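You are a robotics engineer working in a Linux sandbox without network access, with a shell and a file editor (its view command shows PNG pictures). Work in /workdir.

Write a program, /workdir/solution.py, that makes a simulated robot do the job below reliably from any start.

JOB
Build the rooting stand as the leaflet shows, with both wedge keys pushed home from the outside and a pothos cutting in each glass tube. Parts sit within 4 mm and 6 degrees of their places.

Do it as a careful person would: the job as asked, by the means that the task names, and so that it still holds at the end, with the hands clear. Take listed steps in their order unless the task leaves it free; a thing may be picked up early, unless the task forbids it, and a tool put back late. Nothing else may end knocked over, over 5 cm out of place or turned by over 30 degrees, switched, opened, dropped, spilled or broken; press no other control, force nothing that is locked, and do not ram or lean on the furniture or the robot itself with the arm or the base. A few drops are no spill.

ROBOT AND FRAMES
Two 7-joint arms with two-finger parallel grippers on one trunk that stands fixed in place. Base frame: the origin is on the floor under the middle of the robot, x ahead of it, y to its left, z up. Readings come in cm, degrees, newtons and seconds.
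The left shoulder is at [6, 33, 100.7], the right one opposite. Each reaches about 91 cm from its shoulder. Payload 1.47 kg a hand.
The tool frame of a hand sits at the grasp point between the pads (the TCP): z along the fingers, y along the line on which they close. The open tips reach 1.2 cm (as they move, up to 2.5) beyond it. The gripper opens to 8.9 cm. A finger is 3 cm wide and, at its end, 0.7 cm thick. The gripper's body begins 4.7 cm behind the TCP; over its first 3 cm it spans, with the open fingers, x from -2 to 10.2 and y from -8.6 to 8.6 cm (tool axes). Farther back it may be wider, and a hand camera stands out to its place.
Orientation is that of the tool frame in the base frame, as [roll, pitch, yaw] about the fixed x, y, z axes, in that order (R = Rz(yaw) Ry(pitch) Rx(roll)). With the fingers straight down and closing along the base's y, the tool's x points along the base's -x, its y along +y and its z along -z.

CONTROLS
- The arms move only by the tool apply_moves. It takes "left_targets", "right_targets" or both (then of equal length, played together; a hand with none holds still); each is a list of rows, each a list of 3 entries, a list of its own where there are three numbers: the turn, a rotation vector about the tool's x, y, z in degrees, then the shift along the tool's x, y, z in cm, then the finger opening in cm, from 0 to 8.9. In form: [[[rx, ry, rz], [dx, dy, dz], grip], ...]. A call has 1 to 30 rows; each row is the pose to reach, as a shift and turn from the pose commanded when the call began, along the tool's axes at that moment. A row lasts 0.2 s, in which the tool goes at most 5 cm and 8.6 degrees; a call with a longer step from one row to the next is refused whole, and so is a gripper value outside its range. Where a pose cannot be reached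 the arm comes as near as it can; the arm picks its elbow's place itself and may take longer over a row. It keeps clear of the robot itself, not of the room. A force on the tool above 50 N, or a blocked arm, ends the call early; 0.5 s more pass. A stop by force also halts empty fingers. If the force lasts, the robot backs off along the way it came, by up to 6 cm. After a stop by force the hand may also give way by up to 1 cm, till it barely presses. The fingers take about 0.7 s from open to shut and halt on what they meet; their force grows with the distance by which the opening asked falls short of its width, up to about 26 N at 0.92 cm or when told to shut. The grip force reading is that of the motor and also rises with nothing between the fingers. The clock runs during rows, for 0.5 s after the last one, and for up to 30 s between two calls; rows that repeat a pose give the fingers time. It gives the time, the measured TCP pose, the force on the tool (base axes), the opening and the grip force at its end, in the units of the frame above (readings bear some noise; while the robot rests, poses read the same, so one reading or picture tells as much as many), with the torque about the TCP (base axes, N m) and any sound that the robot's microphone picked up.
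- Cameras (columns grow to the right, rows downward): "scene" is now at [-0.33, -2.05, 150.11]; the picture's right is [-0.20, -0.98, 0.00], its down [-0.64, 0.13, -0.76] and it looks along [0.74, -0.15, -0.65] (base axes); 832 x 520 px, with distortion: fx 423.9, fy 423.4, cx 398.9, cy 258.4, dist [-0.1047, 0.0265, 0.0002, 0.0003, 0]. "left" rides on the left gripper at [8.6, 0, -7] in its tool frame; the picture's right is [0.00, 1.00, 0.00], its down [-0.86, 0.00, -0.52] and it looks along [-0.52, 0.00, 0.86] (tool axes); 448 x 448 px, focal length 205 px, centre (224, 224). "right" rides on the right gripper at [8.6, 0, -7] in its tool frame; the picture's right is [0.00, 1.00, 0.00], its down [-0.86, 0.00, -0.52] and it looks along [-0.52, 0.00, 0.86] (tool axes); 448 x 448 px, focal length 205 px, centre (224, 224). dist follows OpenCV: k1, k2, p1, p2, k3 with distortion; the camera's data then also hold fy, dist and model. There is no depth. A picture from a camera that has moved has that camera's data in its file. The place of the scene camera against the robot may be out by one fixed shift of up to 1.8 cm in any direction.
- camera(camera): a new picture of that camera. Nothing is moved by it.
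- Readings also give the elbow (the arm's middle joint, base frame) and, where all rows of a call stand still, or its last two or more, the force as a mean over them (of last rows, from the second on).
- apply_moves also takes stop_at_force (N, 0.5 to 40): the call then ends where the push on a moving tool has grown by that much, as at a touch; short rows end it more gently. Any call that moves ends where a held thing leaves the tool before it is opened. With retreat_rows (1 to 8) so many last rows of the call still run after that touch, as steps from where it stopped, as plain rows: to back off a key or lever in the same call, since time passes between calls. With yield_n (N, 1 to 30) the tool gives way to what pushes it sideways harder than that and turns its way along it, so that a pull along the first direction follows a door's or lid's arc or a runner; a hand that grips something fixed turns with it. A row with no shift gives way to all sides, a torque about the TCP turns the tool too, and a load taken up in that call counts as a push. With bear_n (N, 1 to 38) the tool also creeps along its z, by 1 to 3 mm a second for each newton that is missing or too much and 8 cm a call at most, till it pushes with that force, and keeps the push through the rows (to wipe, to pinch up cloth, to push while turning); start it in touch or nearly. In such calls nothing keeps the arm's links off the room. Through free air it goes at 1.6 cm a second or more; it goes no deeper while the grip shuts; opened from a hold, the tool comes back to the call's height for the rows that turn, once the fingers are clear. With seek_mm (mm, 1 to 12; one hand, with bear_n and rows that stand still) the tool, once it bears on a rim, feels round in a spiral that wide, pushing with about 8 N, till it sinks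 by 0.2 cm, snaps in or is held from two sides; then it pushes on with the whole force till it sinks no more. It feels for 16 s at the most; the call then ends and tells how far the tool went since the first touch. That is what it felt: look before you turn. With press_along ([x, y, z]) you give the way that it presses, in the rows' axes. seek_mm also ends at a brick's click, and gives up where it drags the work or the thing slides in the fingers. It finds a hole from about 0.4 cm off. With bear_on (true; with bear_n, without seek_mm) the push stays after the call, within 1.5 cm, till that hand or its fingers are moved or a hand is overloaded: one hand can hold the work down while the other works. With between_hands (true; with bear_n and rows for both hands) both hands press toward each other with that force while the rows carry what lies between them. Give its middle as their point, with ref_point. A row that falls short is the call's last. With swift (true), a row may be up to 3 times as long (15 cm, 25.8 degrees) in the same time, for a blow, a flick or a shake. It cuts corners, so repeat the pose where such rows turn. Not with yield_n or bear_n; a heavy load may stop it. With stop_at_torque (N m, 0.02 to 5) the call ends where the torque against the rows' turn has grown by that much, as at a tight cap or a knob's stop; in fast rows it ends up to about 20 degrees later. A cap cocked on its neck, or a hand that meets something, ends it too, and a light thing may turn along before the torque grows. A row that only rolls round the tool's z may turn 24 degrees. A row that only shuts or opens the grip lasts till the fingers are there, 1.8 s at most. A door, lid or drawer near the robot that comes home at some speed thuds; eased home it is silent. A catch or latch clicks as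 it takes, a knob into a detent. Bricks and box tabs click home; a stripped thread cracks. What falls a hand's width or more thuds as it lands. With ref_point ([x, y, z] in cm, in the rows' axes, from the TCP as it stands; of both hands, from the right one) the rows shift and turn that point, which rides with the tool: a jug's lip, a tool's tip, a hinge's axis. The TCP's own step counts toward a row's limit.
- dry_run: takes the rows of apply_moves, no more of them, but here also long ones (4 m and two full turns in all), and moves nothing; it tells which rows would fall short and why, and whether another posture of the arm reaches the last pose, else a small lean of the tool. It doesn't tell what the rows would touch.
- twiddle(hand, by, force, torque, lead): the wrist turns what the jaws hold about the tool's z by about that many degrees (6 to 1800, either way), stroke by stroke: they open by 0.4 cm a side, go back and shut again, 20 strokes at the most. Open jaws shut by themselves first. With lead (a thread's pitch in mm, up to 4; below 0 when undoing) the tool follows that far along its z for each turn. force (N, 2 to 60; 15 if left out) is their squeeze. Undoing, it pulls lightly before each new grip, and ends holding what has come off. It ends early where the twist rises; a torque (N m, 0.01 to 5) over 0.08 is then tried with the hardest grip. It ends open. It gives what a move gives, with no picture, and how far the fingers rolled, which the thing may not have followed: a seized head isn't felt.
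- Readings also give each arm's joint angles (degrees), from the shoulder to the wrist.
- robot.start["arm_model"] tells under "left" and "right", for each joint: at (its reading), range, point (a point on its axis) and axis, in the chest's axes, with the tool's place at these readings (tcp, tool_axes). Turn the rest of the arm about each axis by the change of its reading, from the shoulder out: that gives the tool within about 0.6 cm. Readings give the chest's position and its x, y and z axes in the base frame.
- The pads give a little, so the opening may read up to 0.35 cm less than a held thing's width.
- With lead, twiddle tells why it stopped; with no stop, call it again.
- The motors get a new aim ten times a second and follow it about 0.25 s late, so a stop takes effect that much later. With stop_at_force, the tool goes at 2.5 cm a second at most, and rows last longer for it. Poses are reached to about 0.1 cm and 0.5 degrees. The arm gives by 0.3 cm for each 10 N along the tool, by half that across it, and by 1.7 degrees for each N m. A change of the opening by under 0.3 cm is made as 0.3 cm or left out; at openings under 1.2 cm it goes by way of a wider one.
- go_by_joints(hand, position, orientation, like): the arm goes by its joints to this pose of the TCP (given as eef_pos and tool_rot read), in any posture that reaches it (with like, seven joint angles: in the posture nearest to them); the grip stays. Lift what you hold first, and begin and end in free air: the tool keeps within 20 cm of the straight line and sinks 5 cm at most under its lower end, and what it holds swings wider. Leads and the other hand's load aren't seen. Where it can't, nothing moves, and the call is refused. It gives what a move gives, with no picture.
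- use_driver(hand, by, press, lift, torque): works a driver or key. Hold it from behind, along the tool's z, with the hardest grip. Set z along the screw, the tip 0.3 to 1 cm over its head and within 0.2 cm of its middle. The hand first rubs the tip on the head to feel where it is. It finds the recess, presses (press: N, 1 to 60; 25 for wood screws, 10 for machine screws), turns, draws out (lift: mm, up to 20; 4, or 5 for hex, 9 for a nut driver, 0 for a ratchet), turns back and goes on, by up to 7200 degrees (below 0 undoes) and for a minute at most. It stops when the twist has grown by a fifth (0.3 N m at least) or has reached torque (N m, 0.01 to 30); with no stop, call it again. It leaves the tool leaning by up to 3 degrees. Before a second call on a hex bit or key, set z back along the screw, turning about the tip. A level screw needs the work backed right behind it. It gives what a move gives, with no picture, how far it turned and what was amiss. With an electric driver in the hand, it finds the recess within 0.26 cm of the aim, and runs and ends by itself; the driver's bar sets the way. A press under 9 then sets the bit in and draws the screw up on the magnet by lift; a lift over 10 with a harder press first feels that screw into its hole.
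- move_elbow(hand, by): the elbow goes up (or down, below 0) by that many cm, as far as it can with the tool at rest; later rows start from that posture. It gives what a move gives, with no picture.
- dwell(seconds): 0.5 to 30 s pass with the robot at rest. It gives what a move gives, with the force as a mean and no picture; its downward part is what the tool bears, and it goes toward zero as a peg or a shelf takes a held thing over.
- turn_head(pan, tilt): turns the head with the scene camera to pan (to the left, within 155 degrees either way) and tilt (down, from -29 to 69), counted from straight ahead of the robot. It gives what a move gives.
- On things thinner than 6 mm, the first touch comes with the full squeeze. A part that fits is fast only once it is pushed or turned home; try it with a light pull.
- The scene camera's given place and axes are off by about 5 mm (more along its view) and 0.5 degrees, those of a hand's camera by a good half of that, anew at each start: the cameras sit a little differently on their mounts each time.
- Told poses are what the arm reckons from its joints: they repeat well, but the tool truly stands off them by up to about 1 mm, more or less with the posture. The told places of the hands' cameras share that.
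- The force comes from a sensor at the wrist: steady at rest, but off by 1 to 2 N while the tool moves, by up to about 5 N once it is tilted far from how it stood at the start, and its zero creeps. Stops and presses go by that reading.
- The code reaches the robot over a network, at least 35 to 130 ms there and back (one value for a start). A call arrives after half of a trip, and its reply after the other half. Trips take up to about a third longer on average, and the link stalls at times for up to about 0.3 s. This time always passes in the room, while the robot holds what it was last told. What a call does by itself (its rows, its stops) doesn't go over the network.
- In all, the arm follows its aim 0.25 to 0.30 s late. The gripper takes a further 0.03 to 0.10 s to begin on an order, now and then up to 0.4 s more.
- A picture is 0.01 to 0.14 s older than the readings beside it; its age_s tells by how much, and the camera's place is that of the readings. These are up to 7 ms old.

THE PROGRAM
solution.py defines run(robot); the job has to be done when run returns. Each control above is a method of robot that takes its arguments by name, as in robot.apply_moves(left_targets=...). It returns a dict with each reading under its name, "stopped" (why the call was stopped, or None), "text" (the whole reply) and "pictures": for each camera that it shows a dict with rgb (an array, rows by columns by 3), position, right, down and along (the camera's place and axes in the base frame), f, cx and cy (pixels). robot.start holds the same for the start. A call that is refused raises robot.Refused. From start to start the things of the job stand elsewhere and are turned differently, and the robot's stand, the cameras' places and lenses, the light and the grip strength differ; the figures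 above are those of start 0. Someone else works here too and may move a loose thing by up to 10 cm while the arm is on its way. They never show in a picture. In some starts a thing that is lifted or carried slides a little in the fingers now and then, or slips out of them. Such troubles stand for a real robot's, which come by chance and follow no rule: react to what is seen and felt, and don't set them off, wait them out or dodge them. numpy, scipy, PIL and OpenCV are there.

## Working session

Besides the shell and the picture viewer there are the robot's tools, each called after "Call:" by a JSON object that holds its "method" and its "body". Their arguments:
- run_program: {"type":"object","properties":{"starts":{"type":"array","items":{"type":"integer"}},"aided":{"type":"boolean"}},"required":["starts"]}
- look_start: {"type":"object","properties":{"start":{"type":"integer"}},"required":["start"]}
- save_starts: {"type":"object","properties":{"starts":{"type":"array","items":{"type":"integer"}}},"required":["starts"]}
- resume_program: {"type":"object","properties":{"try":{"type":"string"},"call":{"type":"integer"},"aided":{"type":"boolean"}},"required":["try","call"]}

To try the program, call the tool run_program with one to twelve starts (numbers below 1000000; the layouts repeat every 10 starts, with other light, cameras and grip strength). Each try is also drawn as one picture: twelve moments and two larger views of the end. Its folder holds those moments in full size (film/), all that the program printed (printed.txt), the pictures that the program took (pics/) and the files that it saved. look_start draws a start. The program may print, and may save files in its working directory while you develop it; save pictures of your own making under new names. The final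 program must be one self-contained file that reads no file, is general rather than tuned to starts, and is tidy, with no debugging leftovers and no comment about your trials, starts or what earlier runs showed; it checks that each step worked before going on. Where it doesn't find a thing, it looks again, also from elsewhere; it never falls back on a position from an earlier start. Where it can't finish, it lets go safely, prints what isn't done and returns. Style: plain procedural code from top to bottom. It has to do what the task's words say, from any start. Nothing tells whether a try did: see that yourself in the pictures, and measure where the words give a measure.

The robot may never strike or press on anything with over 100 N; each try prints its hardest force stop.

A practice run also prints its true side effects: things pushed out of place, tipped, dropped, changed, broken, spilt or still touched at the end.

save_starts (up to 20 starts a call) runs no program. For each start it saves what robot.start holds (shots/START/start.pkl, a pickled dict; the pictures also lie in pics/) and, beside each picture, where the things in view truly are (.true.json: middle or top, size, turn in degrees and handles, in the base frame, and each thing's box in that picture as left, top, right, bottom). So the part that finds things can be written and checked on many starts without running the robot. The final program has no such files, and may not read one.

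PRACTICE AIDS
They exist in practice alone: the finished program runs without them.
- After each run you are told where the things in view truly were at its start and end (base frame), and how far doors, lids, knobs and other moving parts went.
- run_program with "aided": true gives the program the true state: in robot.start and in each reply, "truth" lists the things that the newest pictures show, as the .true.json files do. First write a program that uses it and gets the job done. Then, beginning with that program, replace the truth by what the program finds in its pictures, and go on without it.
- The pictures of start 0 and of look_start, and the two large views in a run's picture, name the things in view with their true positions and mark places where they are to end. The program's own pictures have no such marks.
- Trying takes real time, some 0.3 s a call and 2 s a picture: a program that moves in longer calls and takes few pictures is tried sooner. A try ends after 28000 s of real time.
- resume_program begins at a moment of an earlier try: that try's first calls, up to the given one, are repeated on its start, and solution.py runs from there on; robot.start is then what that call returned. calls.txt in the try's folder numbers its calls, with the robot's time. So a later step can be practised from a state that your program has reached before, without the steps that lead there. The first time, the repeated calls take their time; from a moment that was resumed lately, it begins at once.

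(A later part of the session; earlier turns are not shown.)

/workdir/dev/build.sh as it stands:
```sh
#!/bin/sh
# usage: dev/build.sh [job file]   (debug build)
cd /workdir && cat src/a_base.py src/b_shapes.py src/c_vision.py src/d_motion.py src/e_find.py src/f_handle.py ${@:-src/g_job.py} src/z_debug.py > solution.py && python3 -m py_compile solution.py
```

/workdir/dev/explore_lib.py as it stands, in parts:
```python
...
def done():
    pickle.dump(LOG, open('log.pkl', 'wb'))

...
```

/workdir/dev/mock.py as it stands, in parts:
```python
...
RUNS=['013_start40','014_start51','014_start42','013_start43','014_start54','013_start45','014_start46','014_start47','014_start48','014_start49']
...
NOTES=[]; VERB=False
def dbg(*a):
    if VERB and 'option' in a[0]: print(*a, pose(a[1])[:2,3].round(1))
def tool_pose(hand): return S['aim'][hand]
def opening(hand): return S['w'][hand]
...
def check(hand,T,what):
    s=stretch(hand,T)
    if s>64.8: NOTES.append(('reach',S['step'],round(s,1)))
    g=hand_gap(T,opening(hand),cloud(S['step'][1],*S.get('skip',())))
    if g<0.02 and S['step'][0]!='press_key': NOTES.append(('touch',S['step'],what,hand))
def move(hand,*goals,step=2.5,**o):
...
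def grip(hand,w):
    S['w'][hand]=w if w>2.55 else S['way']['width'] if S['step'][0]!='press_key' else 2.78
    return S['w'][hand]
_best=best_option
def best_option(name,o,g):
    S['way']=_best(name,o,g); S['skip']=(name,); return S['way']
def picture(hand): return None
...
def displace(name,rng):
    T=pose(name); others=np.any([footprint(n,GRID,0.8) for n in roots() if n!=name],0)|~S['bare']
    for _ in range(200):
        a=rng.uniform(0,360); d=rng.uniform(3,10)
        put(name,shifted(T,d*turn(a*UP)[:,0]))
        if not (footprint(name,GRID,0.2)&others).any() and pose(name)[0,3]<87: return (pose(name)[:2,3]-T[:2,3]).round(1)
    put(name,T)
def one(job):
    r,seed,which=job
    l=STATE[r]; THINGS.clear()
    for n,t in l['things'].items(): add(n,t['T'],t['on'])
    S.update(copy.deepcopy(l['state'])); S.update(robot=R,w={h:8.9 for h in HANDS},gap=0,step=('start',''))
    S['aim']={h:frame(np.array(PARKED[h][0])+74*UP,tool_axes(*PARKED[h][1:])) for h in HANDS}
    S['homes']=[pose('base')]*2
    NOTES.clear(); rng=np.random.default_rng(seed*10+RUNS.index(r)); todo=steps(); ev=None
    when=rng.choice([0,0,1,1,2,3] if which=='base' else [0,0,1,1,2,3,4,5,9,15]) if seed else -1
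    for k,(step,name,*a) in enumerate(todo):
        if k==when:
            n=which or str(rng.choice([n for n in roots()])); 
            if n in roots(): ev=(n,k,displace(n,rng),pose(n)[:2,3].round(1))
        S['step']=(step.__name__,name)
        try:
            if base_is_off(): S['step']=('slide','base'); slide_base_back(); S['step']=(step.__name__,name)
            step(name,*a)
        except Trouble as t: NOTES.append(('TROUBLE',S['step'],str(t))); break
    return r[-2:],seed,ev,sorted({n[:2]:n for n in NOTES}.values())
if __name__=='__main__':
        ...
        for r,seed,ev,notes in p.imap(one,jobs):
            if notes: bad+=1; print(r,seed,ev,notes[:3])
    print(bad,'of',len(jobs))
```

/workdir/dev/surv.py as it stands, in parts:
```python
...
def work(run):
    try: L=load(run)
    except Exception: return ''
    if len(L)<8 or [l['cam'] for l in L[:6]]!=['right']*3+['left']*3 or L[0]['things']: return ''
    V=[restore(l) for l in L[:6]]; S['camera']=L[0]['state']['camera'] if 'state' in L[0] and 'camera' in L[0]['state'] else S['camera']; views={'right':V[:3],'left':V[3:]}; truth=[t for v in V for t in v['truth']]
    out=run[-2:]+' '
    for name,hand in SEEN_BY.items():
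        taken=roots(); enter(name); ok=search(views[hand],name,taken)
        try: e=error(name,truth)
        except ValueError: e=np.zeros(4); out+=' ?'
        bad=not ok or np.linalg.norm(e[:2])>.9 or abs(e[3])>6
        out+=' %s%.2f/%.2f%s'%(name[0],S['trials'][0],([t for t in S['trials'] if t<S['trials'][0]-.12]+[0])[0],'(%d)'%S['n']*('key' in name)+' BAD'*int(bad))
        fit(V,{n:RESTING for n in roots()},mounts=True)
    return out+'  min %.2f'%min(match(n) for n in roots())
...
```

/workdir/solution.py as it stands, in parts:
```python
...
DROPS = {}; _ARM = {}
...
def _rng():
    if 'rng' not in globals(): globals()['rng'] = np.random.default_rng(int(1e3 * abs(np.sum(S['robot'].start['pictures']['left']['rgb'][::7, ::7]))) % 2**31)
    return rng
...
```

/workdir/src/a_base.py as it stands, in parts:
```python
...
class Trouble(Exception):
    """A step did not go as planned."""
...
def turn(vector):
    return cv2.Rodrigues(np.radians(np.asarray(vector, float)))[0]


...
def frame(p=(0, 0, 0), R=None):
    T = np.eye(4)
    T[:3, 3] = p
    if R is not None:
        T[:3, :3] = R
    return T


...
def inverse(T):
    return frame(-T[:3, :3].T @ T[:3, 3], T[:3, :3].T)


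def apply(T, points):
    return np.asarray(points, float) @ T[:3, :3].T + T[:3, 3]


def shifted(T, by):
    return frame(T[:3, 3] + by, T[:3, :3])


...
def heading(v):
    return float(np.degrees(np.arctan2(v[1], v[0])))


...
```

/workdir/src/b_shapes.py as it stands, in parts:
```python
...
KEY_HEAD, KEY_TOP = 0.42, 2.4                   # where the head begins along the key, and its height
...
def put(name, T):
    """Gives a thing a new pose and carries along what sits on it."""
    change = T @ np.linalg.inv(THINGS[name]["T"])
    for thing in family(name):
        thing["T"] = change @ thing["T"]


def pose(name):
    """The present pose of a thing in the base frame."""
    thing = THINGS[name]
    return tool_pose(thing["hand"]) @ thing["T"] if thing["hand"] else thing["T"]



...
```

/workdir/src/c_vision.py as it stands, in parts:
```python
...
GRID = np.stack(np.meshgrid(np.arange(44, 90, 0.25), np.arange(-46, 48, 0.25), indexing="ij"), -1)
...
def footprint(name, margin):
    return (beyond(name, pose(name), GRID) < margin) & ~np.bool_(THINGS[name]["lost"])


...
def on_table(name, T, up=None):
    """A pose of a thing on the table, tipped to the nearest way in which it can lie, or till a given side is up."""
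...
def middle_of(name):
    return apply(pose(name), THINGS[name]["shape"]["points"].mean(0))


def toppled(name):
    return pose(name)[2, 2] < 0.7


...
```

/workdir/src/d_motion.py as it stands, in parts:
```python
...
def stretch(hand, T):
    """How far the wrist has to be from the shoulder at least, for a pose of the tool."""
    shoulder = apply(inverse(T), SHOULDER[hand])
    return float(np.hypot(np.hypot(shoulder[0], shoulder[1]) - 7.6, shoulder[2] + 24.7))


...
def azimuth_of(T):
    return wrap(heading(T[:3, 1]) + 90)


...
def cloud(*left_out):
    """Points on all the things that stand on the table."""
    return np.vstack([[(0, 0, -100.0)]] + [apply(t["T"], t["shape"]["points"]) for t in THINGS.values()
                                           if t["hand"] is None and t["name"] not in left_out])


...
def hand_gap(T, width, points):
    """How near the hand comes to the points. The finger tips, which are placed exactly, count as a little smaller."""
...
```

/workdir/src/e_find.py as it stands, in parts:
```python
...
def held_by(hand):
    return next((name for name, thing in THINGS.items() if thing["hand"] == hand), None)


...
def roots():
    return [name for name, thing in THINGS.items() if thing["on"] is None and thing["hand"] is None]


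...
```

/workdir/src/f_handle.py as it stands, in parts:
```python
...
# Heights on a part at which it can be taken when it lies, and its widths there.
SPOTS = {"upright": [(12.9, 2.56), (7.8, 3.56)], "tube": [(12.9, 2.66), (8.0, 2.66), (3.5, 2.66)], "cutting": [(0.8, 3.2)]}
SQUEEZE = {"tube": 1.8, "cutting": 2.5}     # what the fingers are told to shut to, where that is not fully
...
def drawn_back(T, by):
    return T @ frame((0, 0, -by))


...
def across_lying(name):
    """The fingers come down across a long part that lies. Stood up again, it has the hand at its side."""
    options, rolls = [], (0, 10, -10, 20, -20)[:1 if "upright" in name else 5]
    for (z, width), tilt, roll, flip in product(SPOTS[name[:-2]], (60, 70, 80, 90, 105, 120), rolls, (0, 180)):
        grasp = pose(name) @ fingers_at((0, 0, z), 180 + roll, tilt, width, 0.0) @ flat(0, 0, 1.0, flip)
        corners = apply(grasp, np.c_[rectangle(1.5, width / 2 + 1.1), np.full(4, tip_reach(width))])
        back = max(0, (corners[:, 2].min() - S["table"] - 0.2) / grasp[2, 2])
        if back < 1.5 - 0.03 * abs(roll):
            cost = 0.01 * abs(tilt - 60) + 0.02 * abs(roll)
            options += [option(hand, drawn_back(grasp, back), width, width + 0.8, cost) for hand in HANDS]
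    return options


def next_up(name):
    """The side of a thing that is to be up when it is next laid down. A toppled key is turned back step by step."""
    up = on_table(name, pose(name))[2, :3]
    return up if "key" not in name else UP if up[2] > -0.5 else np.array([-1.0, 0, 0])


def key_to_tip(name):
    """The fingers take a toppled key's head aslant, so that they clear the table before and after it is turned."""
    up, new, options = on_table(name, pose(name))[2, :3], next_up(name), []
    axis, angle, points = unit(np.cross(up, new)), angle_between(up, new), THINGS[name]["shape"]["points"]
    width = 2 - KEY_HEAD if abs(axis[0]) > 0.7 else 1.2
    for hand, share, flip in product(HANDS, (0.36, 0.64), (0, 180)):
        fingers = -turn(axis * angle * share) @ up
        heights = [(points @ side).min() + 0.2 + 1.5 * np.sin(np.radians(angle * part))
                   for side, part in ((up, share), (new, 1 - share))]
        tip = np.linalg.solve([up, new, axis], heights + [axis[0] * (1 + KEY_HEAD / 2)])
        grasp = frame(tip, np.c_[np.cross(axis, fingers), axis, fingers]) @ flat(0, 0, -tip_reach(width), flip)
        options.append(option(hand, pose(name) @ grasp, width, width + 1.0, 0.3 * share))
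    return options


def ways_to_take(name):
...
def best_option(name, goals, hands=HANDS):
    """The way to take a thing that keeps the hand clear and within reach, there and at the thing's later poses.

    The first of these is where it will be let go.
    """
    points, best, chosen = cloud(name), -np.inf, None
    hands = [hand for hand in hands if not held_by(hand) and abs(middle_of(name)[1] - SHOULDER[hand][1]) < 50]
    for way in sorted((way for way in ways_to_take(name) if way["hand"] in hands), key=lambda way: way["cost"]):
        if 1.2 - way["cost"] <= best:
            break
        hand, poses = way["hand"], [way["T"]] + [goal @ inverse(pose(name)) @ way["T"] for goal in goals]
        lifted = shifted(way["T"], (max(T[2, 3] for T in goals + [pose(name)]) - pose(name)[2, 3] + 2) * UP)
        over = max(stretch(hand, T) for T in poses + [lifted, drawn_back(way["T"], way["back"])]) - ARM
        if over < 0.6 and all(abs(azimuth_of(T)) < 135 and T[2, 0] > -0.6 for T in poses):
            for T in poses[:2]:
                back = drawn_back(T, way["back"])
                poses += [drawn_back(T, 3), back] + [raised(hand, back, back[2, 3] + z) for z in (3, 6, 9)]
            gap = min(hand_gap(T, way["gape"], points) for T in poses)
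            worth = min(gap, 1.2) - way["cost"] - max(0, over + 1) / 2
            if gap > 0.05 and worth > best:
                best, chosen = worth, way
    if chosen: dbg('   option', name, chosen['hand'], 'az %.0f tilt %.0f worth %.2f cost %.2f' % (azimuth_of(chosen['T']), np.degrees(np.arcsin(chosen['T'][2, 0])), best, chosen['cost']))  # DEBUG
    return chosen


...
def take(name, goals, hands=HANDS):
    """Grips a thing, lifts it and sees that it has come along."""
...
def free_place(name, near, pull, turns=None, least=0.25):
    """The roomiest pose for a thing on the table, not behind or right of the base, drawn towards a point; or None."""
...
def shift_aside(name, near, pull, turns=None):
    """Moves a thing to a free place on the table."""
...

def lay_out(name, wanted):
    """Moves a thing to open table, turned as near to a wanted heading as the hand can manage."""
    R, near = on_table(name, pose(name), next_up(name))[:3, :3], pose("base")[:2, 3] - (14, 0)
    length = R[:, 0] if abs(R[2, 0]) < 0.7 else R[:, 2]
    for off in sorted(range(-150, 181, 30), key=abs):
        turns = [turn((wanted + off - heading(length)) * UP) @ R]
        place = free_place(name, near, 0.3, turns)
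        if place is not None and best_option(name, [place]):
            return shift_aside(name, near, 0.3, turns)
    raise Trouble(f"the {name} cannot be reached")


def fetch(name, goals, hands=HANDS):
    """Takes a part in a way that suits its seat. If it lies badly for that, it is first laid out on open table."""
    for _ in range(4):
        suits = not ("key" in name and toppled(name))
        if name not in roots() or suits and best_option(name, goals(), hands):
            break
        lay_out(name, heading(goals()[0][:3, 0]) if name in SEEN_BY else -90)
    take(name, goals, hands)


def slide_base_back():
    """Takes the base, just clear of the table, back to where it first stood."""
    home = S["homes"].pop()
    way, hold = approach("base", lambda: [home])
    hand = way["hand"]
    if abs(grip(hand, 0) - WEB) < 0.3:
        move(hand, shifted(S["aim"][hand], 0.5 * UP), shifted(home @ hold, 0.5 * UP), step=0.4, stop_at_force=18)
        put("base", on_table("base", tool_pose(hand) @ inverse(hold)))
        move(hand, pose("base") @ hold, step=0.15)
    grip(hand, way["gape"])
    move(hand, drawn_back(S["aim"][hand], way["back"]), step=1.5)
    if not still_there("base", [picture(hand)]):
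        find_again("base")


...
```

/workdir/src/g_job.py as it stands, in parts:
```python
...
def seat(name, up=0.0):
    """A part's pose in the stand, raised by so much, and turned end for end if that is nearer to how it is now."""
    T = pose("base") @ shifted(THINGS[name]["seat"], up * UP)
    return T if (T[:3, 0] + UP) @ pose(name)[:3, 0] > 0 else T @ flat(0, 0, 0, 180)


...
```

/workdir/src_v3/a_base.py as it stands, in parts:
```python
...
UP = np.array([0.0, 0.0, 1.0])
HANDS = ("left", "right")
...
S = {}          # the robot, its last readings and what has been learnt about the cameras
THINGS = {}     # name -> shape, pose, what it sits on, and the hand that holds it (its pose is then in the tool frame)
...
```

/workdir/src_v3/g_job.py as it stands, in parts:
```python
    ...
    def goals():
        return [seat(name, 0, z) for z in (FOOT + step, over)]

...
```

```bash
cd /workdir && python3 - <<'E'
p='dev/mock.py'; s=open(p).read()
s=s.replace("S['step'][0]!='press_key'","not S.get('press')")
s=s.replace('''def best_option(name,o,g):
    S['way']=_best(name,o,g); S['skip']=(name,); return S['way']''','''def best_option(name,*a):
    S['way']=_best(name,*a); S['skip']=(name,); return S['way']
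_press=press_key
def press_key(*a):
    S['press']=True
    try: _press(*a)
    finally: S['press']=False
_lay=lay_out
def lay_out(*a): S['lay']+=1; _lay(*a)''')
s=s.replace("S['w'][hand]=w if w>2.55 else","S['w'][hand]=w if w>2.55 or w==S['way']['gape'] else")
s=s.replace("footprint(n,GRID,0.8)","footprint(n,0.8)").replace("footprint(name,GRID,0.2)","footprint(name,0.2)")
s=s.replace("gap=0,","gap=0,lay=0,")
s=s.replace('''        if k==when:''','''        if which and which.startswith('drop'):
            if not ev and name.startswith(which[4:]) and rng.random()<{'u':.5,'k':.5,'t':.3,'c':.3}.get(name[0],1): ev=drop(name,rng)
        elif k==when:''')
s=s.replace('''def one(job):''','''def drop(name,rng):
    others=np.any([footprint(n,0.1) for n in roots() if n!=name],0)|~S['bare']; t=THINGS[name]; t['on']=None; f=t['shape']['falls']
    for _ in range(500):
        i=rng.integers(len(f)); yaw=rng.uniform(-180,180); xy=np.array([rng.uniform(52,68),pose('base')[1,3]+rng.uniform(-20,12)+12*(name[0] in 'ku')])
        T=on_table(name,frame((*xy,0),turn(yaw*UP)@f[i])); put(name,T); put(name,shifted(T,np.r_[xy-middle_of(name)[:2],0]))
        if not (footprint(name,0.1)&others).any(): return (name,int(i),int(yaw),xy.round(1).tolist())
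def one(job):''')
s=s.replace("    return r[-2:],seed,ev,sorted","        if ev and which and which.startswith('drop') and step is not bring_near: break\n    S['stat']=S['lay']\n    return r[-2:],seed,(ev,S['lay']),sorted")
s=s.replace("            if notes: bad+=1; print(r,seed,ev,notes[:3])","            L.append(ev[1] if ev[0] else -1)\n            if notes: bad+=1; print(r,seed,ev,notes[:3])")
s=s.replace("bad=0\n","bad=0; L=[]\n").replace("print(bad,'of',len(jobs))","print(bad,'of',len(jobs),'lay-outs (first: no event)',np.bincount(np.array(L)+1))")
open(p,'w').write(s)
p='dev/surv.py'; s=open(p).read()
s=s.replace("S['trials'][0],([t for t in S['trials'] if t<S['trials'][0]-.12]+[0])[0]","S['trials'][0][0],([t[0] for t in S['trials'] if t[0]<S['trials'][0][0]-.12]+[0])[0]")
open(p,'w').write(s)
E
time python3 dev/mock.py 0; time python3 dev/mock.py 4 dropkey;  time python3 dev/mock.py 4 dropupright
```

```text
0 of 10 lay-outs (first: no event) [10]
40 1 (('key 2', 5, 118, [54.4, 14.8]), 2) [('TROUBLE', ('fit_key', 'key 2'), 'the key 2 cannot be reached')]
54 1 (('key 2', 4, 72, [65.8, 16.3]), 1) [('TROUBLE', ('fit_key', 'key 2'), 'the key 2 cannot be reached')]
45 1 (('key 1', 4, -163, [61.1, 2.5]), 3) [('TROUBLE', ('fit_key', 'key 1'), 'the key 1 cannot be reached')]
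47 1 (('key 2', 5, 20, [57.9, 6.7]), 1) [('TROUBLE', ('fit_key', 'key 2'), 'the key 2 cannot be reached')]
48 1 (('key 2', 3, 27, [59.6, -2.0]), 2) [('TROUBLE', ('fit_key', 'key 2'), 'the key 2 cannot be reached')]
42 2 (('key 1', 2, -148, [62.5, 11.7]), 1) [('TROUBLE', ('fit_key', 'key 1'), 'the key 1 cannot be reached')]
43 2 (('key 1', 4, -139, [62.5, 23.7]), 3) [('TROUBLE', ('fit_key', 'key 1'), 'the key 1 cannot be reached')]
54 2 (('key 2', 1, 26, [60.1, 13.8]), 1) [('TROUBLE', ('fit_key', 'key 2'), 'the key 2 cannot be reached')]
46 2 (('key 2', 2, -155, [63.4, 25.2]), 1) [('TROUBLE', ('fit_key', 'key 2'), 'the key 2 cannot be reached')]
47 2 (('key 2', 1, -176, [55.2, 9.2]), 1) [('reach', ('fit_key', 'key 2'), 64.9)]
45 3 (('key 2', 2, -51, [52.0, -0.7]), 1) [('TROUBLE', ('fit_key', 'key 2'), 'the key 2 cannot be reached')]
46 3 (('key 2', 1, 141, [58.5, 21.1]), 1) [('TROUBLE', ('fit_key', 'key 2'), 'the key 2 cannot be reached')]
49 3 (('key 1', 3, -69, [61.3, 25.5]), 2) [('TROUBLE', ('fit_key', 'key 1'), 'the key 1 cannot be reached')]
40 4 (('key 1', 2, -140, [62.2, -0.3]), 2) [('TROUBLE', ('fit_key', 'key 1'), 'the key 1 cannot be reached')]
42 4 (('key 1', 5, -17, [57.9, 26.6]), 1) [('TROUBLE', ('fit_key', 'key 1'), 'the key 1 cannot be reached')]
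43 4 (('key 2', 5, 90, [56.2, 9.8]), 2) [('TROUBLE', ('fit_key', 'key 2'), 'the key 2 cannot be reached')]
46 4 (('key 2', 5, -81, [61.9, 29.1]), 1) [('TROUBLE', ('fit_key', 'key 2'), 'the key 2 cannot be reached')]
17 of 40 lay-outs (first: no event) [ 2  2 16 12  8]
0 of 40 lay-outs (first: no event) [ 8 31  1]
real	0m20.016s
user	0m36.279s
sys	0m0.564s

real	0m53.476s
user	1m44.167s
sys	0m0.230s

real	0m31.913s
user	1m1.336s
sys	0m0.212s
```

```bash
cd /workdir && python3 - <<'E'
p='src/f_handle.py'; s=open(p).read()
a=s.index('def lay_out'); b=s.index('def slide_base_back')
s=s[:a]+'''def lay_out(name, wanted):
    """Moves a thing to open table, turned as near to a wanted heading as the hand can manage.

    A toppled key is tipped back on the way, if that can be done. What stays toppled gets its top to the right.
    """
    near = pose("base")[:2, 3] - (14, 0)
    for up, off in product((next_up(name), None), sorted(range(-150, 181, 30), key=abs)):
        R = on_table(name, pose(name), up)[:3, :3]
        swing = wanted - heading(R[:, 0]) if R[2, 2] > 0.7 else -90 - heading(R[:, 2] - 0.1 * R[:, 0])
        turns = [turn((swing + off) * UP) @ R]
        place = free_place(name, near, 0.3, turns)
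        if place is not None and best_option(name, [place]):
            return shift_aside(name, near, 0.3, turns)
    raise Trouble(f"the {name} cannot be reached")


def fetch(name, goals, hands=HANDS):
    """Takes a part in a way that suits its seat. If it lies badly for that, it is first laid out on open table."""
    for _ in range(5):
        if name not in roots() or not ("key" in name and toppled(name)) and best_option(name, goals(), hands):
            break
        lay_out(name, heading(goals()[0][:3, 0]))
    take(name, goals, hands)


'''+s[b:]
s=s.replace('''product(HANDS, (0.36, 0.64), (0, 180)):''','''product(HANDS, (0, 0.36, 0.64), (0, 180)):''')
s=s.replace('''        tip = np.linalg.solve([up, new, axis], heights + [axis[0] * (1 + KEY_HEAD / 2)])''','''        tip = np.linalg.solve([up, new, axis], np.r_[heights, axis[0] * (2 - width / 2)] + (0, 0.7 * (not share), 0))''')
s=s.replace('''"""The fingers take a toppled key's head aslant, so that they clear the table before and after it is turned."""''','''"""The fingers take a toppled key's head from above, or aslant so that they also clear the table once it is tipped."""''')
open(p,'w').write(s)
E
time python3 dev/mock.py 4 dropkey
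```

```text
40 1 (('key 2', 5, 118, [54.4, 14.8]), 5) [('TROUBLE', ('fit_key', 'key 2'), 'the key 2 cannot be reached')]
54 1 (('key 2', 4, 72, [65.8, 16.3]), 1) [('TROUBLE', ('fit_key', 'key 2'), 'the key 2 cannot be reached')]
45 1 (('key 1', 4, -163, [61.1, 2.5]), 6) [('TROUBLE', ('fit_key', 'key 1'), 'the key 1 cannot be reached')]
47 1 (('key 2', 5, 20, [57.9, 6.7]), 1) [('TROUBLE', ('fit_key', 'key 2'), 'the key 2 cannot be reached')]
48 1 (('key 2', 3, 27, [59.6, -2.0]), 2) [('TROUBLE', ('fit_key', 'key 2'), 'the key 2 cannot be reached')]
42 2 (('key 1', 2, -148, [62.5, 11.7]), 1) [('TROUBLE', ('fit_key', 'key 1'), 'the key 1 cannot be reached')]
43 2 (('key 1', 4, -139, [62.5, 23.7]), 6) [('TROUBLE', ('fit_key', 'key 1'), 'the key 1 cannot be reached')]
54 2 (('key 2', 1, 26, [60.1, 13.8]), 5) [('TROUBLE', ('fit_key', 'key 2'), 'the key 2 cannot be reached')]
46 2 (('key 2', 2, -155, [63.4, 25.2]), 1) [('TROUBLE', ('fit_key', 'key 2'), 'the key 2 cannot be reached')]
47 2 (('key 2', 1, -176, [55.2, 9.2]), 1) [('reach', ('fit_key', 'key 2'), 64.9)]
45 3 (('key 2', 2, -51, [52.0, -0.7]), 5) [('TROUBLE', ('fit_key', 'key 2'), 'the key 2 cannot be reached')]
46 3 (('key 2', 1, 141, [58.5, 21.1]), 5) [('TROUBLE', ('fit_key', 'key 2'), 'the key 2 cannot be reached')]
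49 3 (('key 1', 3, -69, [61.3, 25.5]), 6) [('TROUBLE', ('fit_key', 'key 1'), 'the key 1 cannot be reached')]
40 4 (('key 1', 2, -140, [62.2, -0.3]), 2) [('TROUBLE', ('fit_key', 'key 1'), 'the key 1 cannot be reached')]
42 4 (('key 1', 5, -17, [57.9, 26.6]), 5) [('TROUBLE', ('fit_key', 'key 1'), 'the key 1 cannot be reached')]
43 4 (('key 2', 5, 90, [56.2, 9.8]), 5) [('TROUBLE', ('fit_key', 'key 2'), 'the key 2 cannot be reached')]
54 4 (('key 2', 5, -121, [57.4, 17.4]), 5) [('TROUBLE', ('fit_key', 'key 2'), 'the key 2 cannot be reached')]
46 4 (('key 2', 5, -81, [61.9, 29.1]), 5) [('TROUBLE', ('fit_key', 'key 2'), 'the key 2 cannot be reached')]
18 of 40 lay-outs (first: no event) [ 2  2 11  8  6  0  8  3]
real	1m14.605s
user	2m24.321s
sys	0m0.274s
```

```bash
cd /workdir && sed -i "s/print(\*a, pose(a\[1\])\[:2,3\].round(1))/print(*a, pose(a[1])[:3,3].round(1), 'up', pose(a[1])[2,:3].round(1), 'x', int(heading(pose(a[1])[:3,0])), 'z', int(heading(pose(a[1])[:3,2])))/" dev/mock.py; for a in "2 dropkey 54" "1 dropkey 40" "1 dropkey 48"; do python3 dev/mock.py $a | grep key | uniq; done
```

```text
   option key 2 left az 117 tilt 0 worth 1.20 cost 0.00 [59.4 14.5 74.6] up [0. 1. 0.] x 26 z -63
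   option key 2 left az 96 tilt 0 worth 1.20 cost 0.00 [56.2  3.7 74.6] up [0. 1. 0.] x 5 z -84
   option key 2 left az 96 tilt 0 worth 1.20 cost 0.00 [56.3  3.8 74.6] up [0. 1. 0.] x 5 z -84
   option key 2 left az 96 tilt 0 worth 1.20 cost 0.00 [56.2  3.8 74.6] up [0. 1. 0.] x 5 z -84
('54', 2, (('key 2', 1, 26, [60.1, 13.8]), 5), [('TROUBLE', ('fit_key', 'key 2'), 'the key 2 cannot be reached')])
   option key 2 left az 118 tilt -0 worth 1.20 cost 0.00 [54.5 14.5 77.1] up [-0.6  0.  -0.8] x -61 z 118
   option key 2 left az 90 tilt -0 worth 1.20 cost 0.00 [56.   6.5 76. ] up [-1. -0.  0.] x -90 z -90
   option key 2 left az 90 tilt 0 worth 1.20 cost 0.00 [56.   6.5 76. ] up [-1. -0. -0.] x 90 z -90
   option key 2 left az 90 tilt -0 worth 1.20 cost 0.00 [56.   6.5 76. ] up [-1. -0.  0.] x -90 z -90
   option key 2 left az 90 tilt 0 worth 1.20 cost 0.00 [56.   6.5 76. ] up [-1. -0. -0.] x 90 z -90
('40', 1, (('key 2', 5, 118, [54.4, 14.8]), 5), [('TROUBLE', ('fit_key', 'key 2'), 'the key 2 cannot be reached')])
   option key 1 left az 106 tilt -24 worth 0.96 cost 0.24 [68.5 22.2 73.9] up [-0.  0.  1.] x -73 z -106
   option key 1 right az 92 tilt -0 worth 0.24 cost 0.00 [55.2  2.  73.9] up [ 0. -0.  1.] x -87 z 59
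('48', 1, (('key 2', 3, 27, [59.6, -2.0]), 2), [('TROUBLE', ('fit_key', 'key 2'), 'the key 2 cannot be reached')])
```

```bash
cd /workdir && cat > dev/t8.py <<'E'
import sys; sys.argv=['x']; __name__='x'
exec(open('/workdir/dev/mock.py').read())
one(('014_start54',2,'dropkey'))
name='key 2'; print(pose(name).round(2), held_by('left'), held_by('right'))
R=on_table(name,pose(name),UP)[:3,:3]; print(R.round(2))
place=free_place(name,pose('base')[:2,3]-(14,0),.3,[turn(-90*UP)@R]); print(place.round(2))
for w in ways_to_take(name):
    P=[w['T'],place@inverse(pose(name))@w['T']]
    print(w['hand'],w['cost'],[('az %.0f tilt %.0f z %.1f gap %.2f str %.0f'%(azimuth_of(T),np.degrees(np.arcsin(T[2,0])),T[2,3],hand_gap(T,w['gape'],cloud(name)),stretch(w['hand'],T))) for T in P])
E
python3 dev/t8.py
```

```text
[[ 1.   -0.    0.1  56.25]
 [ 0.1   0.   -1.    3.75]
 [ 0.    1.    0.   74.58]
 [ 0.    0.    0.    1.  ]] None None
[[ 1.  -0.1  0. ]
 [ 0.1  1.  -0. ]
 [ 0.   0.   1. ]]
[[ 0.1   1.    0.   56.25]
 [-1.    0.1   0.    3.75]
 [-0.   -0.    1.   74.  ]
 [ 0.    0.    0.    1.  ]]
left 0.0 ['az 96 tilt 0 z 76.7 gap 2.90 str 53', 'az 6 tilt -90 z 76.4 gap -9.10 str 82']
left 0.0 ['az -84 tilt -0 z 76.7 gap 2.90 str 53', 'az -174 tilt 90 z 76.4 gap -4.10 str 82']
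left 0.108 ['az 96 tilt 32 z 77.1 gap 1.63 str 63', 'az 6 tilt -58 z 76.8 gap -3.94 str 74']
left 0.108 ['az -84 tilt -32 z 77.1 gap 0.48 str 63', 'az -174 tilt 58 z 76.8 gap 0.00 str 74']
left 0.192 ['az 96 tilt 58 z 76.8 gap 0.00 str 70', 'az 6 tilt -32 z 77.1 gap 0.00 str 65']
left 0.192 ['az -84 tilt -58 z 76.8 gap -3.94 str 70', 'az -174 tilt 32 z 77.1 gap 0.00 str 65']
right 0.0 ['az 96 tilt 0 z 76.7 gap 2.90 str 55', 'az 6 tilt -90 z 76.4 gap -9.10 str 86']
right 0.0 ['az -84 tilt -0 z 76.7 gap 2.90 str 55', 'az -174 tilt 90 z 76.4 gap -4.10 str 86']
right 0.108 ['az 96 tilt 32 z 77.1 gap 1.63 str 50', 'az 6 tilt -58 z 76.8 gap -3.94 str 78']
right 0.108 ['az -84 tilt -32 z 77.1 gap 0.48 str 50', 'az -174 tilt 58 z 76.8 gap 0.00 str 78']
right 0.192 ['az 96 tilt 58 z 76.8 gap 0.00 str 49', 'az 6 tilt -32 z 77.1 gap 0.00 str 69']
right 0.192 ['az -84 tilt -58 z 76.8 gap -3.94 str 49', 'az -174 tilt 32 z 77.1 gap 0.00 str 69']
```

```bash
cd /workdir && sed -i 's/else -90 - heading(R\[:, 2\] - 0.1/else 90 - heading(R[:, 2] - 0.1/; s/gets its top to the right/gets its top to the left, where there is room for the hand/' src/f_handle.py && time python3 dev/mock.py 4 dropkey; python3 dev/mock.py 4 droptube;  python3 dev/mock.py 4 dropcutting
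```

```text
54 1 (('key 2', 4, 72, [65.8, 16.3]), 1) [('TROUBLE', ('fit_key', 'key 2'), 'the key 2 cannot be reached')]
47 1 (('key 2', 5, 20, [57.9, 6.7]), 1) [('TROUBLE', ('fit_key', 'key 2'), 'the key 2 cannot be reached')]
48 1 (('key 2', 3, 27, [59.6, -2.0]), 2) [('TROUBLE', ('fit_key', 'key 2'), 'the key 2 cannot be reached')]
42 2 (('key 1', 2, -148, [62.5, 11.7]), 1) [('TROUBLE', ('fit_key', 'key 1'), 'the key 1 cannot be reached')]
46 2 (('key 2', 2, -155, [63.4, 25.2]), 1) [('TROUBLE', ('fit_key', 'key 2'), 'the key 2 cannot be reached')]
47 2 (('key 2', 1, -176, [55.2, 9.2]), 1) [('reach', ('fit_key', 'key 2'), 64.9)]
46 3 (('key 2', 1, 141, [58.5, 21.1]), 2) [('reach', ('fit_key', 'key 2'), 65.0)]
40 4 (('key 1', 2, -140, [62.2, -0.3]), 2) [('TROUBLE', ('fit_key', 'key 1'), 'the key 1 cannot be reached')]
42 4 (('key 1', 5, -17, [57.9, 26.6]), 2) [('reach', ('fit_key', 'key 1'), 64.8)]
46 4 (('key 2', 5, -81, [61.9, 29.1]), 2) [('reach', ('fit_key', 'key 2'), 64.9)]
10 of 40 lay-outs (first: no event) [ 2  2 11 16  7  2]
0 of 40 lay-outs (first: no event) [ 7  0 19 14]
40 1 (('cutting 1', 1, 118, [54.4, 2.8]), 6) [('TROUBLE', ('fit_cutting', 'cutting 1'), 'the cutting 1 cannot be reached')]
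47 1 (('cutting 1', 1, 20, [57.9, -5.3]), 6) [('TROUBLE', ('fit_cutting', 'cutting 1'), 'the cutting 1 cannot be reached')]
45 2 (('cutting 1', 1, 176, [64.6, -10.3]), 2) [('TROUBLE', ('fit_cutting', 'cutting 1'), 'the cutting 1 cannot be reached')]
48 2 (('cutting 3', 1, -161, [57.3, 10.1]), 2) [('touch', ('fit_cutting', 'cutting 3'), 'move', 'left')]
51 3 (('cutting 1', 1, 62, [59.6, 4.2]), 6) [('TROUBLE', ('fit_cutting', 'cutting 1'), 'the cutting 1 cannot be reached')]
45 3 (('cutting 4', 0, 71, [54.3, 10.0]), 6) [('TROUBLE', ('fit_cutting', 'cutting 4'), 'the cutting 4 cannot be reached')]
42 4 (('cutting 4', 1, -17, [57.9, 14.6]), 6) [('TROUBLE', ('fit_cutting', 'cutting 4'), 'the cutting 4 cannot be reached')]
43 4 (('cutting 1', 1, 90, [56.2, -2.2]), 6) [('TROUBLE', ('fit_cutting', 'cutting 1'), 'the cutting 1 cannot be reached'), ('reach', ('fit_cutting', 'cutting 1'), 65.3)]
54 4 (('cutting 1', 1, -121, [57.4, 5.4]), 6) [('TROUBLE', ('fit_cutting', 'cutting 1'), 'the cutting 1 cannot be reached')]
46 4 (('cutting 1', 1, -81, [61.9, 17.1]), 6) [('TROUBLE', ('fit_cutting', 'cutting 1'), 'the cutting 1 cannot be reached')]
47 4 (('cutting 3', 1, 168, [57.1, -5.8]), 1) [('touch', ('fit_cutting', 'cutting 3'), 'move', 'right')]
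11 of 40 lay-outs (first: no event) [ 7  0 17  8  0  0  0  8]
real	1m0.793s
user	1m58.803s
sys	0m0.296s
```

```bash
cd /workdir && sed -i 's/"cutting": \[(0.8, 3.2)\]/"cutting": [(1.2, 3.2)]/; s/@ flat(0, 0, 1.0, flip)/@ flat(0, 0, 0.7, flip)/; s/if back < 1.5 - 0.03 \* abs(roll)/if back < 1.2 - 0.035 * abs(roll)/' src/f_handle.py && cat > dev/t8.py <<'E'
import sys; A=sys.argv; sys.argv=['x']; __name__='x'
exec(open('/workdir/dev/mock.py').read())
for a in A[1:]:
  seed,which,r=a.split()
  res=one(([x for x in RUNS if x.endswith(r)][0],int(seed),which)); name=res[2][0][0]; print(res, middle_of(name), pose(name)[2,:3], 'base',pose('base')[:2,3], 'block', pose('block')[:2,3])
  for w in ways_to_take(name)[:14]:
    T=w['T']; print('  ',w['hand'],'%.2f'%w['cost'],'az %.0f tilt %.0f z %.1f gap %s str %.0f'%(azimuth_of(T),np.degrees(np.arcsin(T[2,0])),T[2,3],np.array([hand_gap(drawn_back(T,b),w['gape'],cloud(name)) for b in (0,3,7)]),stretch(w['hand'],T)))
E
python3 dev/t8.py "2 dropkey 42" "2 dropkey 46" "4 dropkey 40" "1 dropkey 48" | grep -v right;  python3 dev/mock.py 4 dropcutting
```

```text
('42', 2, (('key 1', 2, -148, [62.5, 11.7]), 1), [('TROUBLE', ('fit_key', 'key 1'), 'the key 1 cannot be reached')]) [62.45 11.69 74.31] [ 0. -1.  0.] base [70.37  4.99] block [71.28 31.13]
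   left 0.00 az 122 tilt 0 z 76.5 gap [0.   0.16 0.64] str 53
   left 0.00 az -58 tilt -0 z 76.5 gap [0.   0.   0.64] str 53
   left 0.11 az 122 tilt 32 z 76.9 gap [0. 0. 0.] str 66
   left 0.11 az -58 tilt -32 z 76.9 gap [0. 0. 0.] str 66
   left 0.19 az 122 tilt 58 z 76.6 gap [0. 0. 0.] str 75
   left 0.19 az -58 tilt -58 z 76.6 gap [-3.94 -2.33 -0.19] str 75
('46', 2, (('key 2', 2, -155, [63.4, 25.2]), 1), [('TROUBLE', ('fit_key', 'key 2'), 'the key 2 cannot be reached')]) [63.41 25.22 74.69] [-0. -1.  0.] base [71.32  7.2 ] block [71.86 29.17]
   left 0.00 az 114 tilt -0 z 76.8 gap [0.   0.08 1.46] str 50
   left 0.00 az -66 tilt 0 z 76.8 gap [0.   0.   0.94] str 50
   left 0.11 az 114 tilt 32 z 77.2 gap [0. 0. 0.] str 60
   left 0.11 az -66 tilt -32 z 77.2 gap [0. 0. 0.] str 60
   left 0.19 az 114 tilt 58 z 76.9 gap [0. 0. 0.] str 67
   left 0.19 az -66 tilt -58 z 76.9 gap [-3.94 -2.33 -0.19] str 67
('40', 4, (('key 1', 2, -140, [62.2, -0.3]), 2), [('TROUBLE', ('fit_key', 'key 1'), 'the key 1 cannot be reached')]) [62.2  -0.25 74.55] [ 0. -1.  0.] base [69.99  6.39] block [71.82 29.33]
   left 0.00 az 129 tilt 0 z 76.7 gap [0. 0. 0.] str 59
   left 0.00 az -51 tilt -0 z 76.7 gap [0. 0. 0.] str 59
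   left 0.11 az 129 tilt 32 z 77.1 gap [0. 0. 0.] str 73
   left 0.11 az -51 tilt -32 z 77.1 gap [0. 0. 0.] str 73
   left 0.19 az 129 tilt 58 z 76.8 gap [0. 0. 0.] str 83
   left 0.19 az -51 tilt -58 z 76.8 gap [-3.94 -2.33 -0.19] str 83
('48', 1, (('key 2', 3, 27, [59.6, -2.0]), 2), [('TROUBLE', ('fit_key', 'key 2'), 'the key 2 cannot be reached')]) [59.61 -2.05 75.57] [-1.  0.  0.] base [69.21  2.03] block [73.41 32.33]
   left 0.00 az -152 tilt 0 z 76.6 gap [0.   0.85 2.17] str 57
   left 0.00 az 28 tilt -0 z 76.6 gap [0.   0.   2.17] str 57
   left 0.11 az -152 tilt 32 z 77.0 gap [0. 0. 0.] str 66
   left 0.11 az 28 tilt -32 z 77.0 gap [0. 0. 0.] str 66
   left 0.19 az -152 tilt 58 z 76.7 gap [0. 0. 0.] str 72
   left 0.19 az 28 tilt -58 z 76.7 gap [-3.94 -2.34 -0.19] str 72
45 2 (('cutting 1', 1, 176, [64.6, -10.3]), 2) [('TROUBLE', ('fit_cutting', 'cutting 1'), 'the cutting 1 cannot be reached')]
48 2 (('cutting 3', 1, -161, [57.3, 10.1]), 2) [('TROUBLE', ('fit_cutting', 'cutting 3'), 'the cutting 3 cannot be reached')]
47 4 (('cutting 3', 1, 168, [57.1, -5.8]), 1) [('touch', ('fit_cutting', 'cutting 3'), 'move', 'right')]
3 of 40 lay-outs (first: no event) [ 7  0 24  9]
```

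```bash
cd /workdir && cat > dev/t8.py <<'E'
import sys; A=sys.argv; sys.argv=['x']; __name__='x'
exec(open('/workdir/dev/mock.py').read())
import traceback
_check=check
def check(hand,T,what):
    n=len(NOTES); _check(hand,T,what)
    if len(NOTES)>n: print(NOTES[-1],T[:3,3],'az %.0f tilt %.0f'%(azimuth_of(T),np.degrees(np.arcsin(T[2,0]))),[f.name for f in traceback.extract_stack()][-5:-2],[n for n in THINGS if not THINGS[n]['hand'] and hand_gap(T,opening(hand),apply(pose(n),THINGS[n]['shape']['points']))<.02])
VERB=True
def dbg(*a):
    if 'option' in a[0] and S['lay']: print(*a, pose(a[1])[:3,3].round(1), 'z', int(heading(pose(a[1])[:3,2])))
for a in A[1:]:
  seed,which,r=a.split()
  print(one(([x for x in RUNS if x.endswith(r)][0],int(seed),which)))
E
python3 dev/t8.py "4 dropcutting 47" "2 dropcutting 48" | uniq
```

```text
   option key 2 left az -91 tilt 36 worth -0.09 cost 1.00 [62.3 21.  74.1] z -122
   option key 2 right az 88 tilt 7 worth 0.10 cost 0.07 [56.5  7.7 74.1] z 56
   option key 1 left az -112 tilt 0 worth 0.24 cost 0.00 [58.9 31.7 74.1] z 9
   option tube 1 right az -3 tilt 50 worth 0.46 cost 0.00 [ 58.7 -17.5  74.7] z 162
   option tube 2 right az -3 tilt 50 worth 0.89 cost 0.00 [ 64.1 -17.8  74.7] z 162
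   option tube 3 right az -3 tilt 50 worth 0.89 cost 0.00 [ 69.5 -18.1  74.7] z 162
   option tube 4 right az -3 tilt 50 worth 0.46 cost 0.00 [ 74.9 -18.3  74.8] z 162
   option cutting 1 right az 3 tilt 55 worth 0.15 cost 0.00 [ 58.8 -29.4  81.5] z -46
   option cutting 2 right az 3 tilt 60 worth 0.04 cost 0.05 [ 64.2 -29.1  81.5] z -46
   option cutting 3 right az -16 tilt -25 worth -0.26 cost 0.50 [56.  -5.5 76.3] z -11
('touch', ('fit_cutting', 'cutting 3'), 'move', 'right') [57.8  -6.29 80.08] az -16 tilt -25 ['fetch', 'take', 'bring'] ['long rail']
('touch', ('fit_cutting', 'cutting 3'), 'move', 'right') [57.8  -6.29 82.08] az -16 tilt -25 ['present', 'carry', 'bring'] ['long rail']
('touch', ('fit_cutting', 'cutting 3'), 'move', 'right') [57.8  -6.29 84.08] az -16 tilt -25 ['present', 'carry', 'bring'] ['long rail']
('touch', ('fit_cutting', 'cutting 3'), 'move', 'right') [57.8  -6.29 86.08] az -16 tilt -25 ['present', 'carry', 'bring'] ['long rail']
('47', 4, (('cutting 3', 1, 168, [57.1, -5.8]), 1), [('touch', ('fit_cutting', 'cutting 3'), 'move', 'right')])
   option key 1 left az 106 tilt -24 worth 0.96 cost 0.24 [68.5 22.2 73.9] z -106
   option key 1 right az 92 tilt -0 worth 0.24 cost 0.00 [55.2  2.  73.9] z 59
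   option key 2 left az -93 tilt 0 worth 0.24 cost 0.00 [61.1 19.8 73.9] z 30
   option tube 1 right az -0 tilt 50 worth 0.46 cost 0.00 [ 55.9 -18.9  74.5] z 44
   option tube 2 right az -0 tilt 50 worth 0.89 cost 0.00 [ 61.3 -19.   74.5] z 44
   option tube 3 right az -0 tilt 50 worth 0.89 cost 0.00 [ 66.7 -19.   74.5] z 44
   option tube 4 right az -0 tilt 50 worth 0.46 cost 0.00 [ 72.1 -19.   74.5] z 44
   option cutting 1 right az -3 tilt 55 worth 0.15 cost 0.00 [ 64.8 -28.1  81.2] z 178
   option cutting 2 right az -3 tilt 60 worth 0.04 cost 0.05 [ 70.2 -28.3  81.2] z 178
('48', 2, (('cutting 3', 1, -161, [57.3, 10.1]), 2), [('TROUBLE', ('fit_cutting', 'cutting 3'), 'the cutting 3 cannot be reached')])
```

```bash
cd /workdir && python3 - <<'E'
p='src/f_handle.py'; s=open(p).read()
s=s.replace('''            gap = min(hand_gap(T, way["gape"], points) for T in poses)
''','''            gap = min([hand_gap(T, way["gape"], points) for T in poses]
                      + [hand_gap(shifted(way["T"], z * UP), way["width"], points) for z in (3, 6, 9)])
''')
open(p,'w').write(s)
E
cat > dev/t9.py <<'E'
import sys; A=sys.argv; sys.argv=['x']; __name__='x'
exec(open('/workdir/dev/mock.py').read())
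for a in A[1:]:
  seed,which,r=a.split()
  res=one(([x for x in RUNS if x.endswith(r)][0],int(seed),which)); name=res[2][0][0]; print(res, middle_of(name), pose(name)[2,:3], 'base',pose('base')[:2,3], 'block', pose('block')[:2,3])
  for w in [w for w in ways_to_take(name) if w['hand']=='left' and abs(azimuth_of(w['T']))<135][::2]:
    T=w['T']; print('  ',w['hand'],'%.2f'%w['cost'],'az %.0f tilt %.0f z %.1f gap %s str %.0f'%(azimuth_of(T),np.degrees(np.arcsin(T[2,0])),T[2,3],np.array([hand_gap(drawn_back(T,b),w['gape'],cloud(name)) for b in (0,3,7)]+[hand_gap(shifted(T,b*UP),w['width'],cloud(name)) for b in (3,6,9)]),stretch(w['hand'],T)))
E
python3 dev/t9.py "2 dropcutting 48"; python3 dev/mock.py 0
```

```text
('48', 2, (('cutting 3', 1, -161, [57.3, 10.1]), 2), [('TROUBLE', ('fit_cutting', 'cutting 3'), 'the cutting 3 cannot be reached')]) [57.27 10.07 75.45] [ 0.91  0.   -0.42] base [69.21  2.03] block [73.41 32.33]
   left 0.00 az 18 tilt -55 z 76.7 gap [-3.42 -1.7   0.   -0.42  0.    0.  ] str 69
   left 0.30 az 14 tilt -45 z 77.3 gap [-1.34  0.    0.    0.    0.    0.  ] str 68
   left 0.20 az 18 tilt -35 z 77.0 gap [0. 0. 0. 0. 0. 0.] str 61
   left 0.40 az 22 tilt -35 z 77.3 gap [0. 0. 0. 0. 0. 0.] str 59
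   left 0.50 az 14 tilt -25 z 77.3 gap [0. 0. 0. 0. 0. 0.] str 61
   left 0.45 az 18 tilt -10 z 77.2 gap [0.   0.   0.   0.   0.   0.01] str 52
   left 0.65 az 22 tilt -10 z 77.2 gap [0.   0.   0.   0.   0.   0.18] str 49
   left 0.85 az 27 tilt -11 z 77.5 gap [0.   0.   0.96 0.   0.   0.93] str 46
   left 0.80 az 14 tilt 5 z 77.2 gap [0. 0. 0. 0. 0. 0.] str 50
   left 1.00 az 9 tilt 3 z 77.3 gap [0. 0. 0. 0. 0. 0.] str 52
0 of 10 lay-outs (first: no event) [10]
```

```bash
cd /workdir && cat > dev/v.py <<'E'

_steps = steps
def steps():
    DROPS.update({f'{kind} {_rng().integers(n) + 1}' if n else kind: 1 for kind, n in KINDS})
    return _steps()
KINDS = [('upright', 2), ('key', 2), ('cutting', 4), ('tube', 4)]
E
dev/build.sh && cat dev/v.py >> solution.py && python3 -m pyflakes solution.py 2>/dev/null | head
```

```text
(no output)
```

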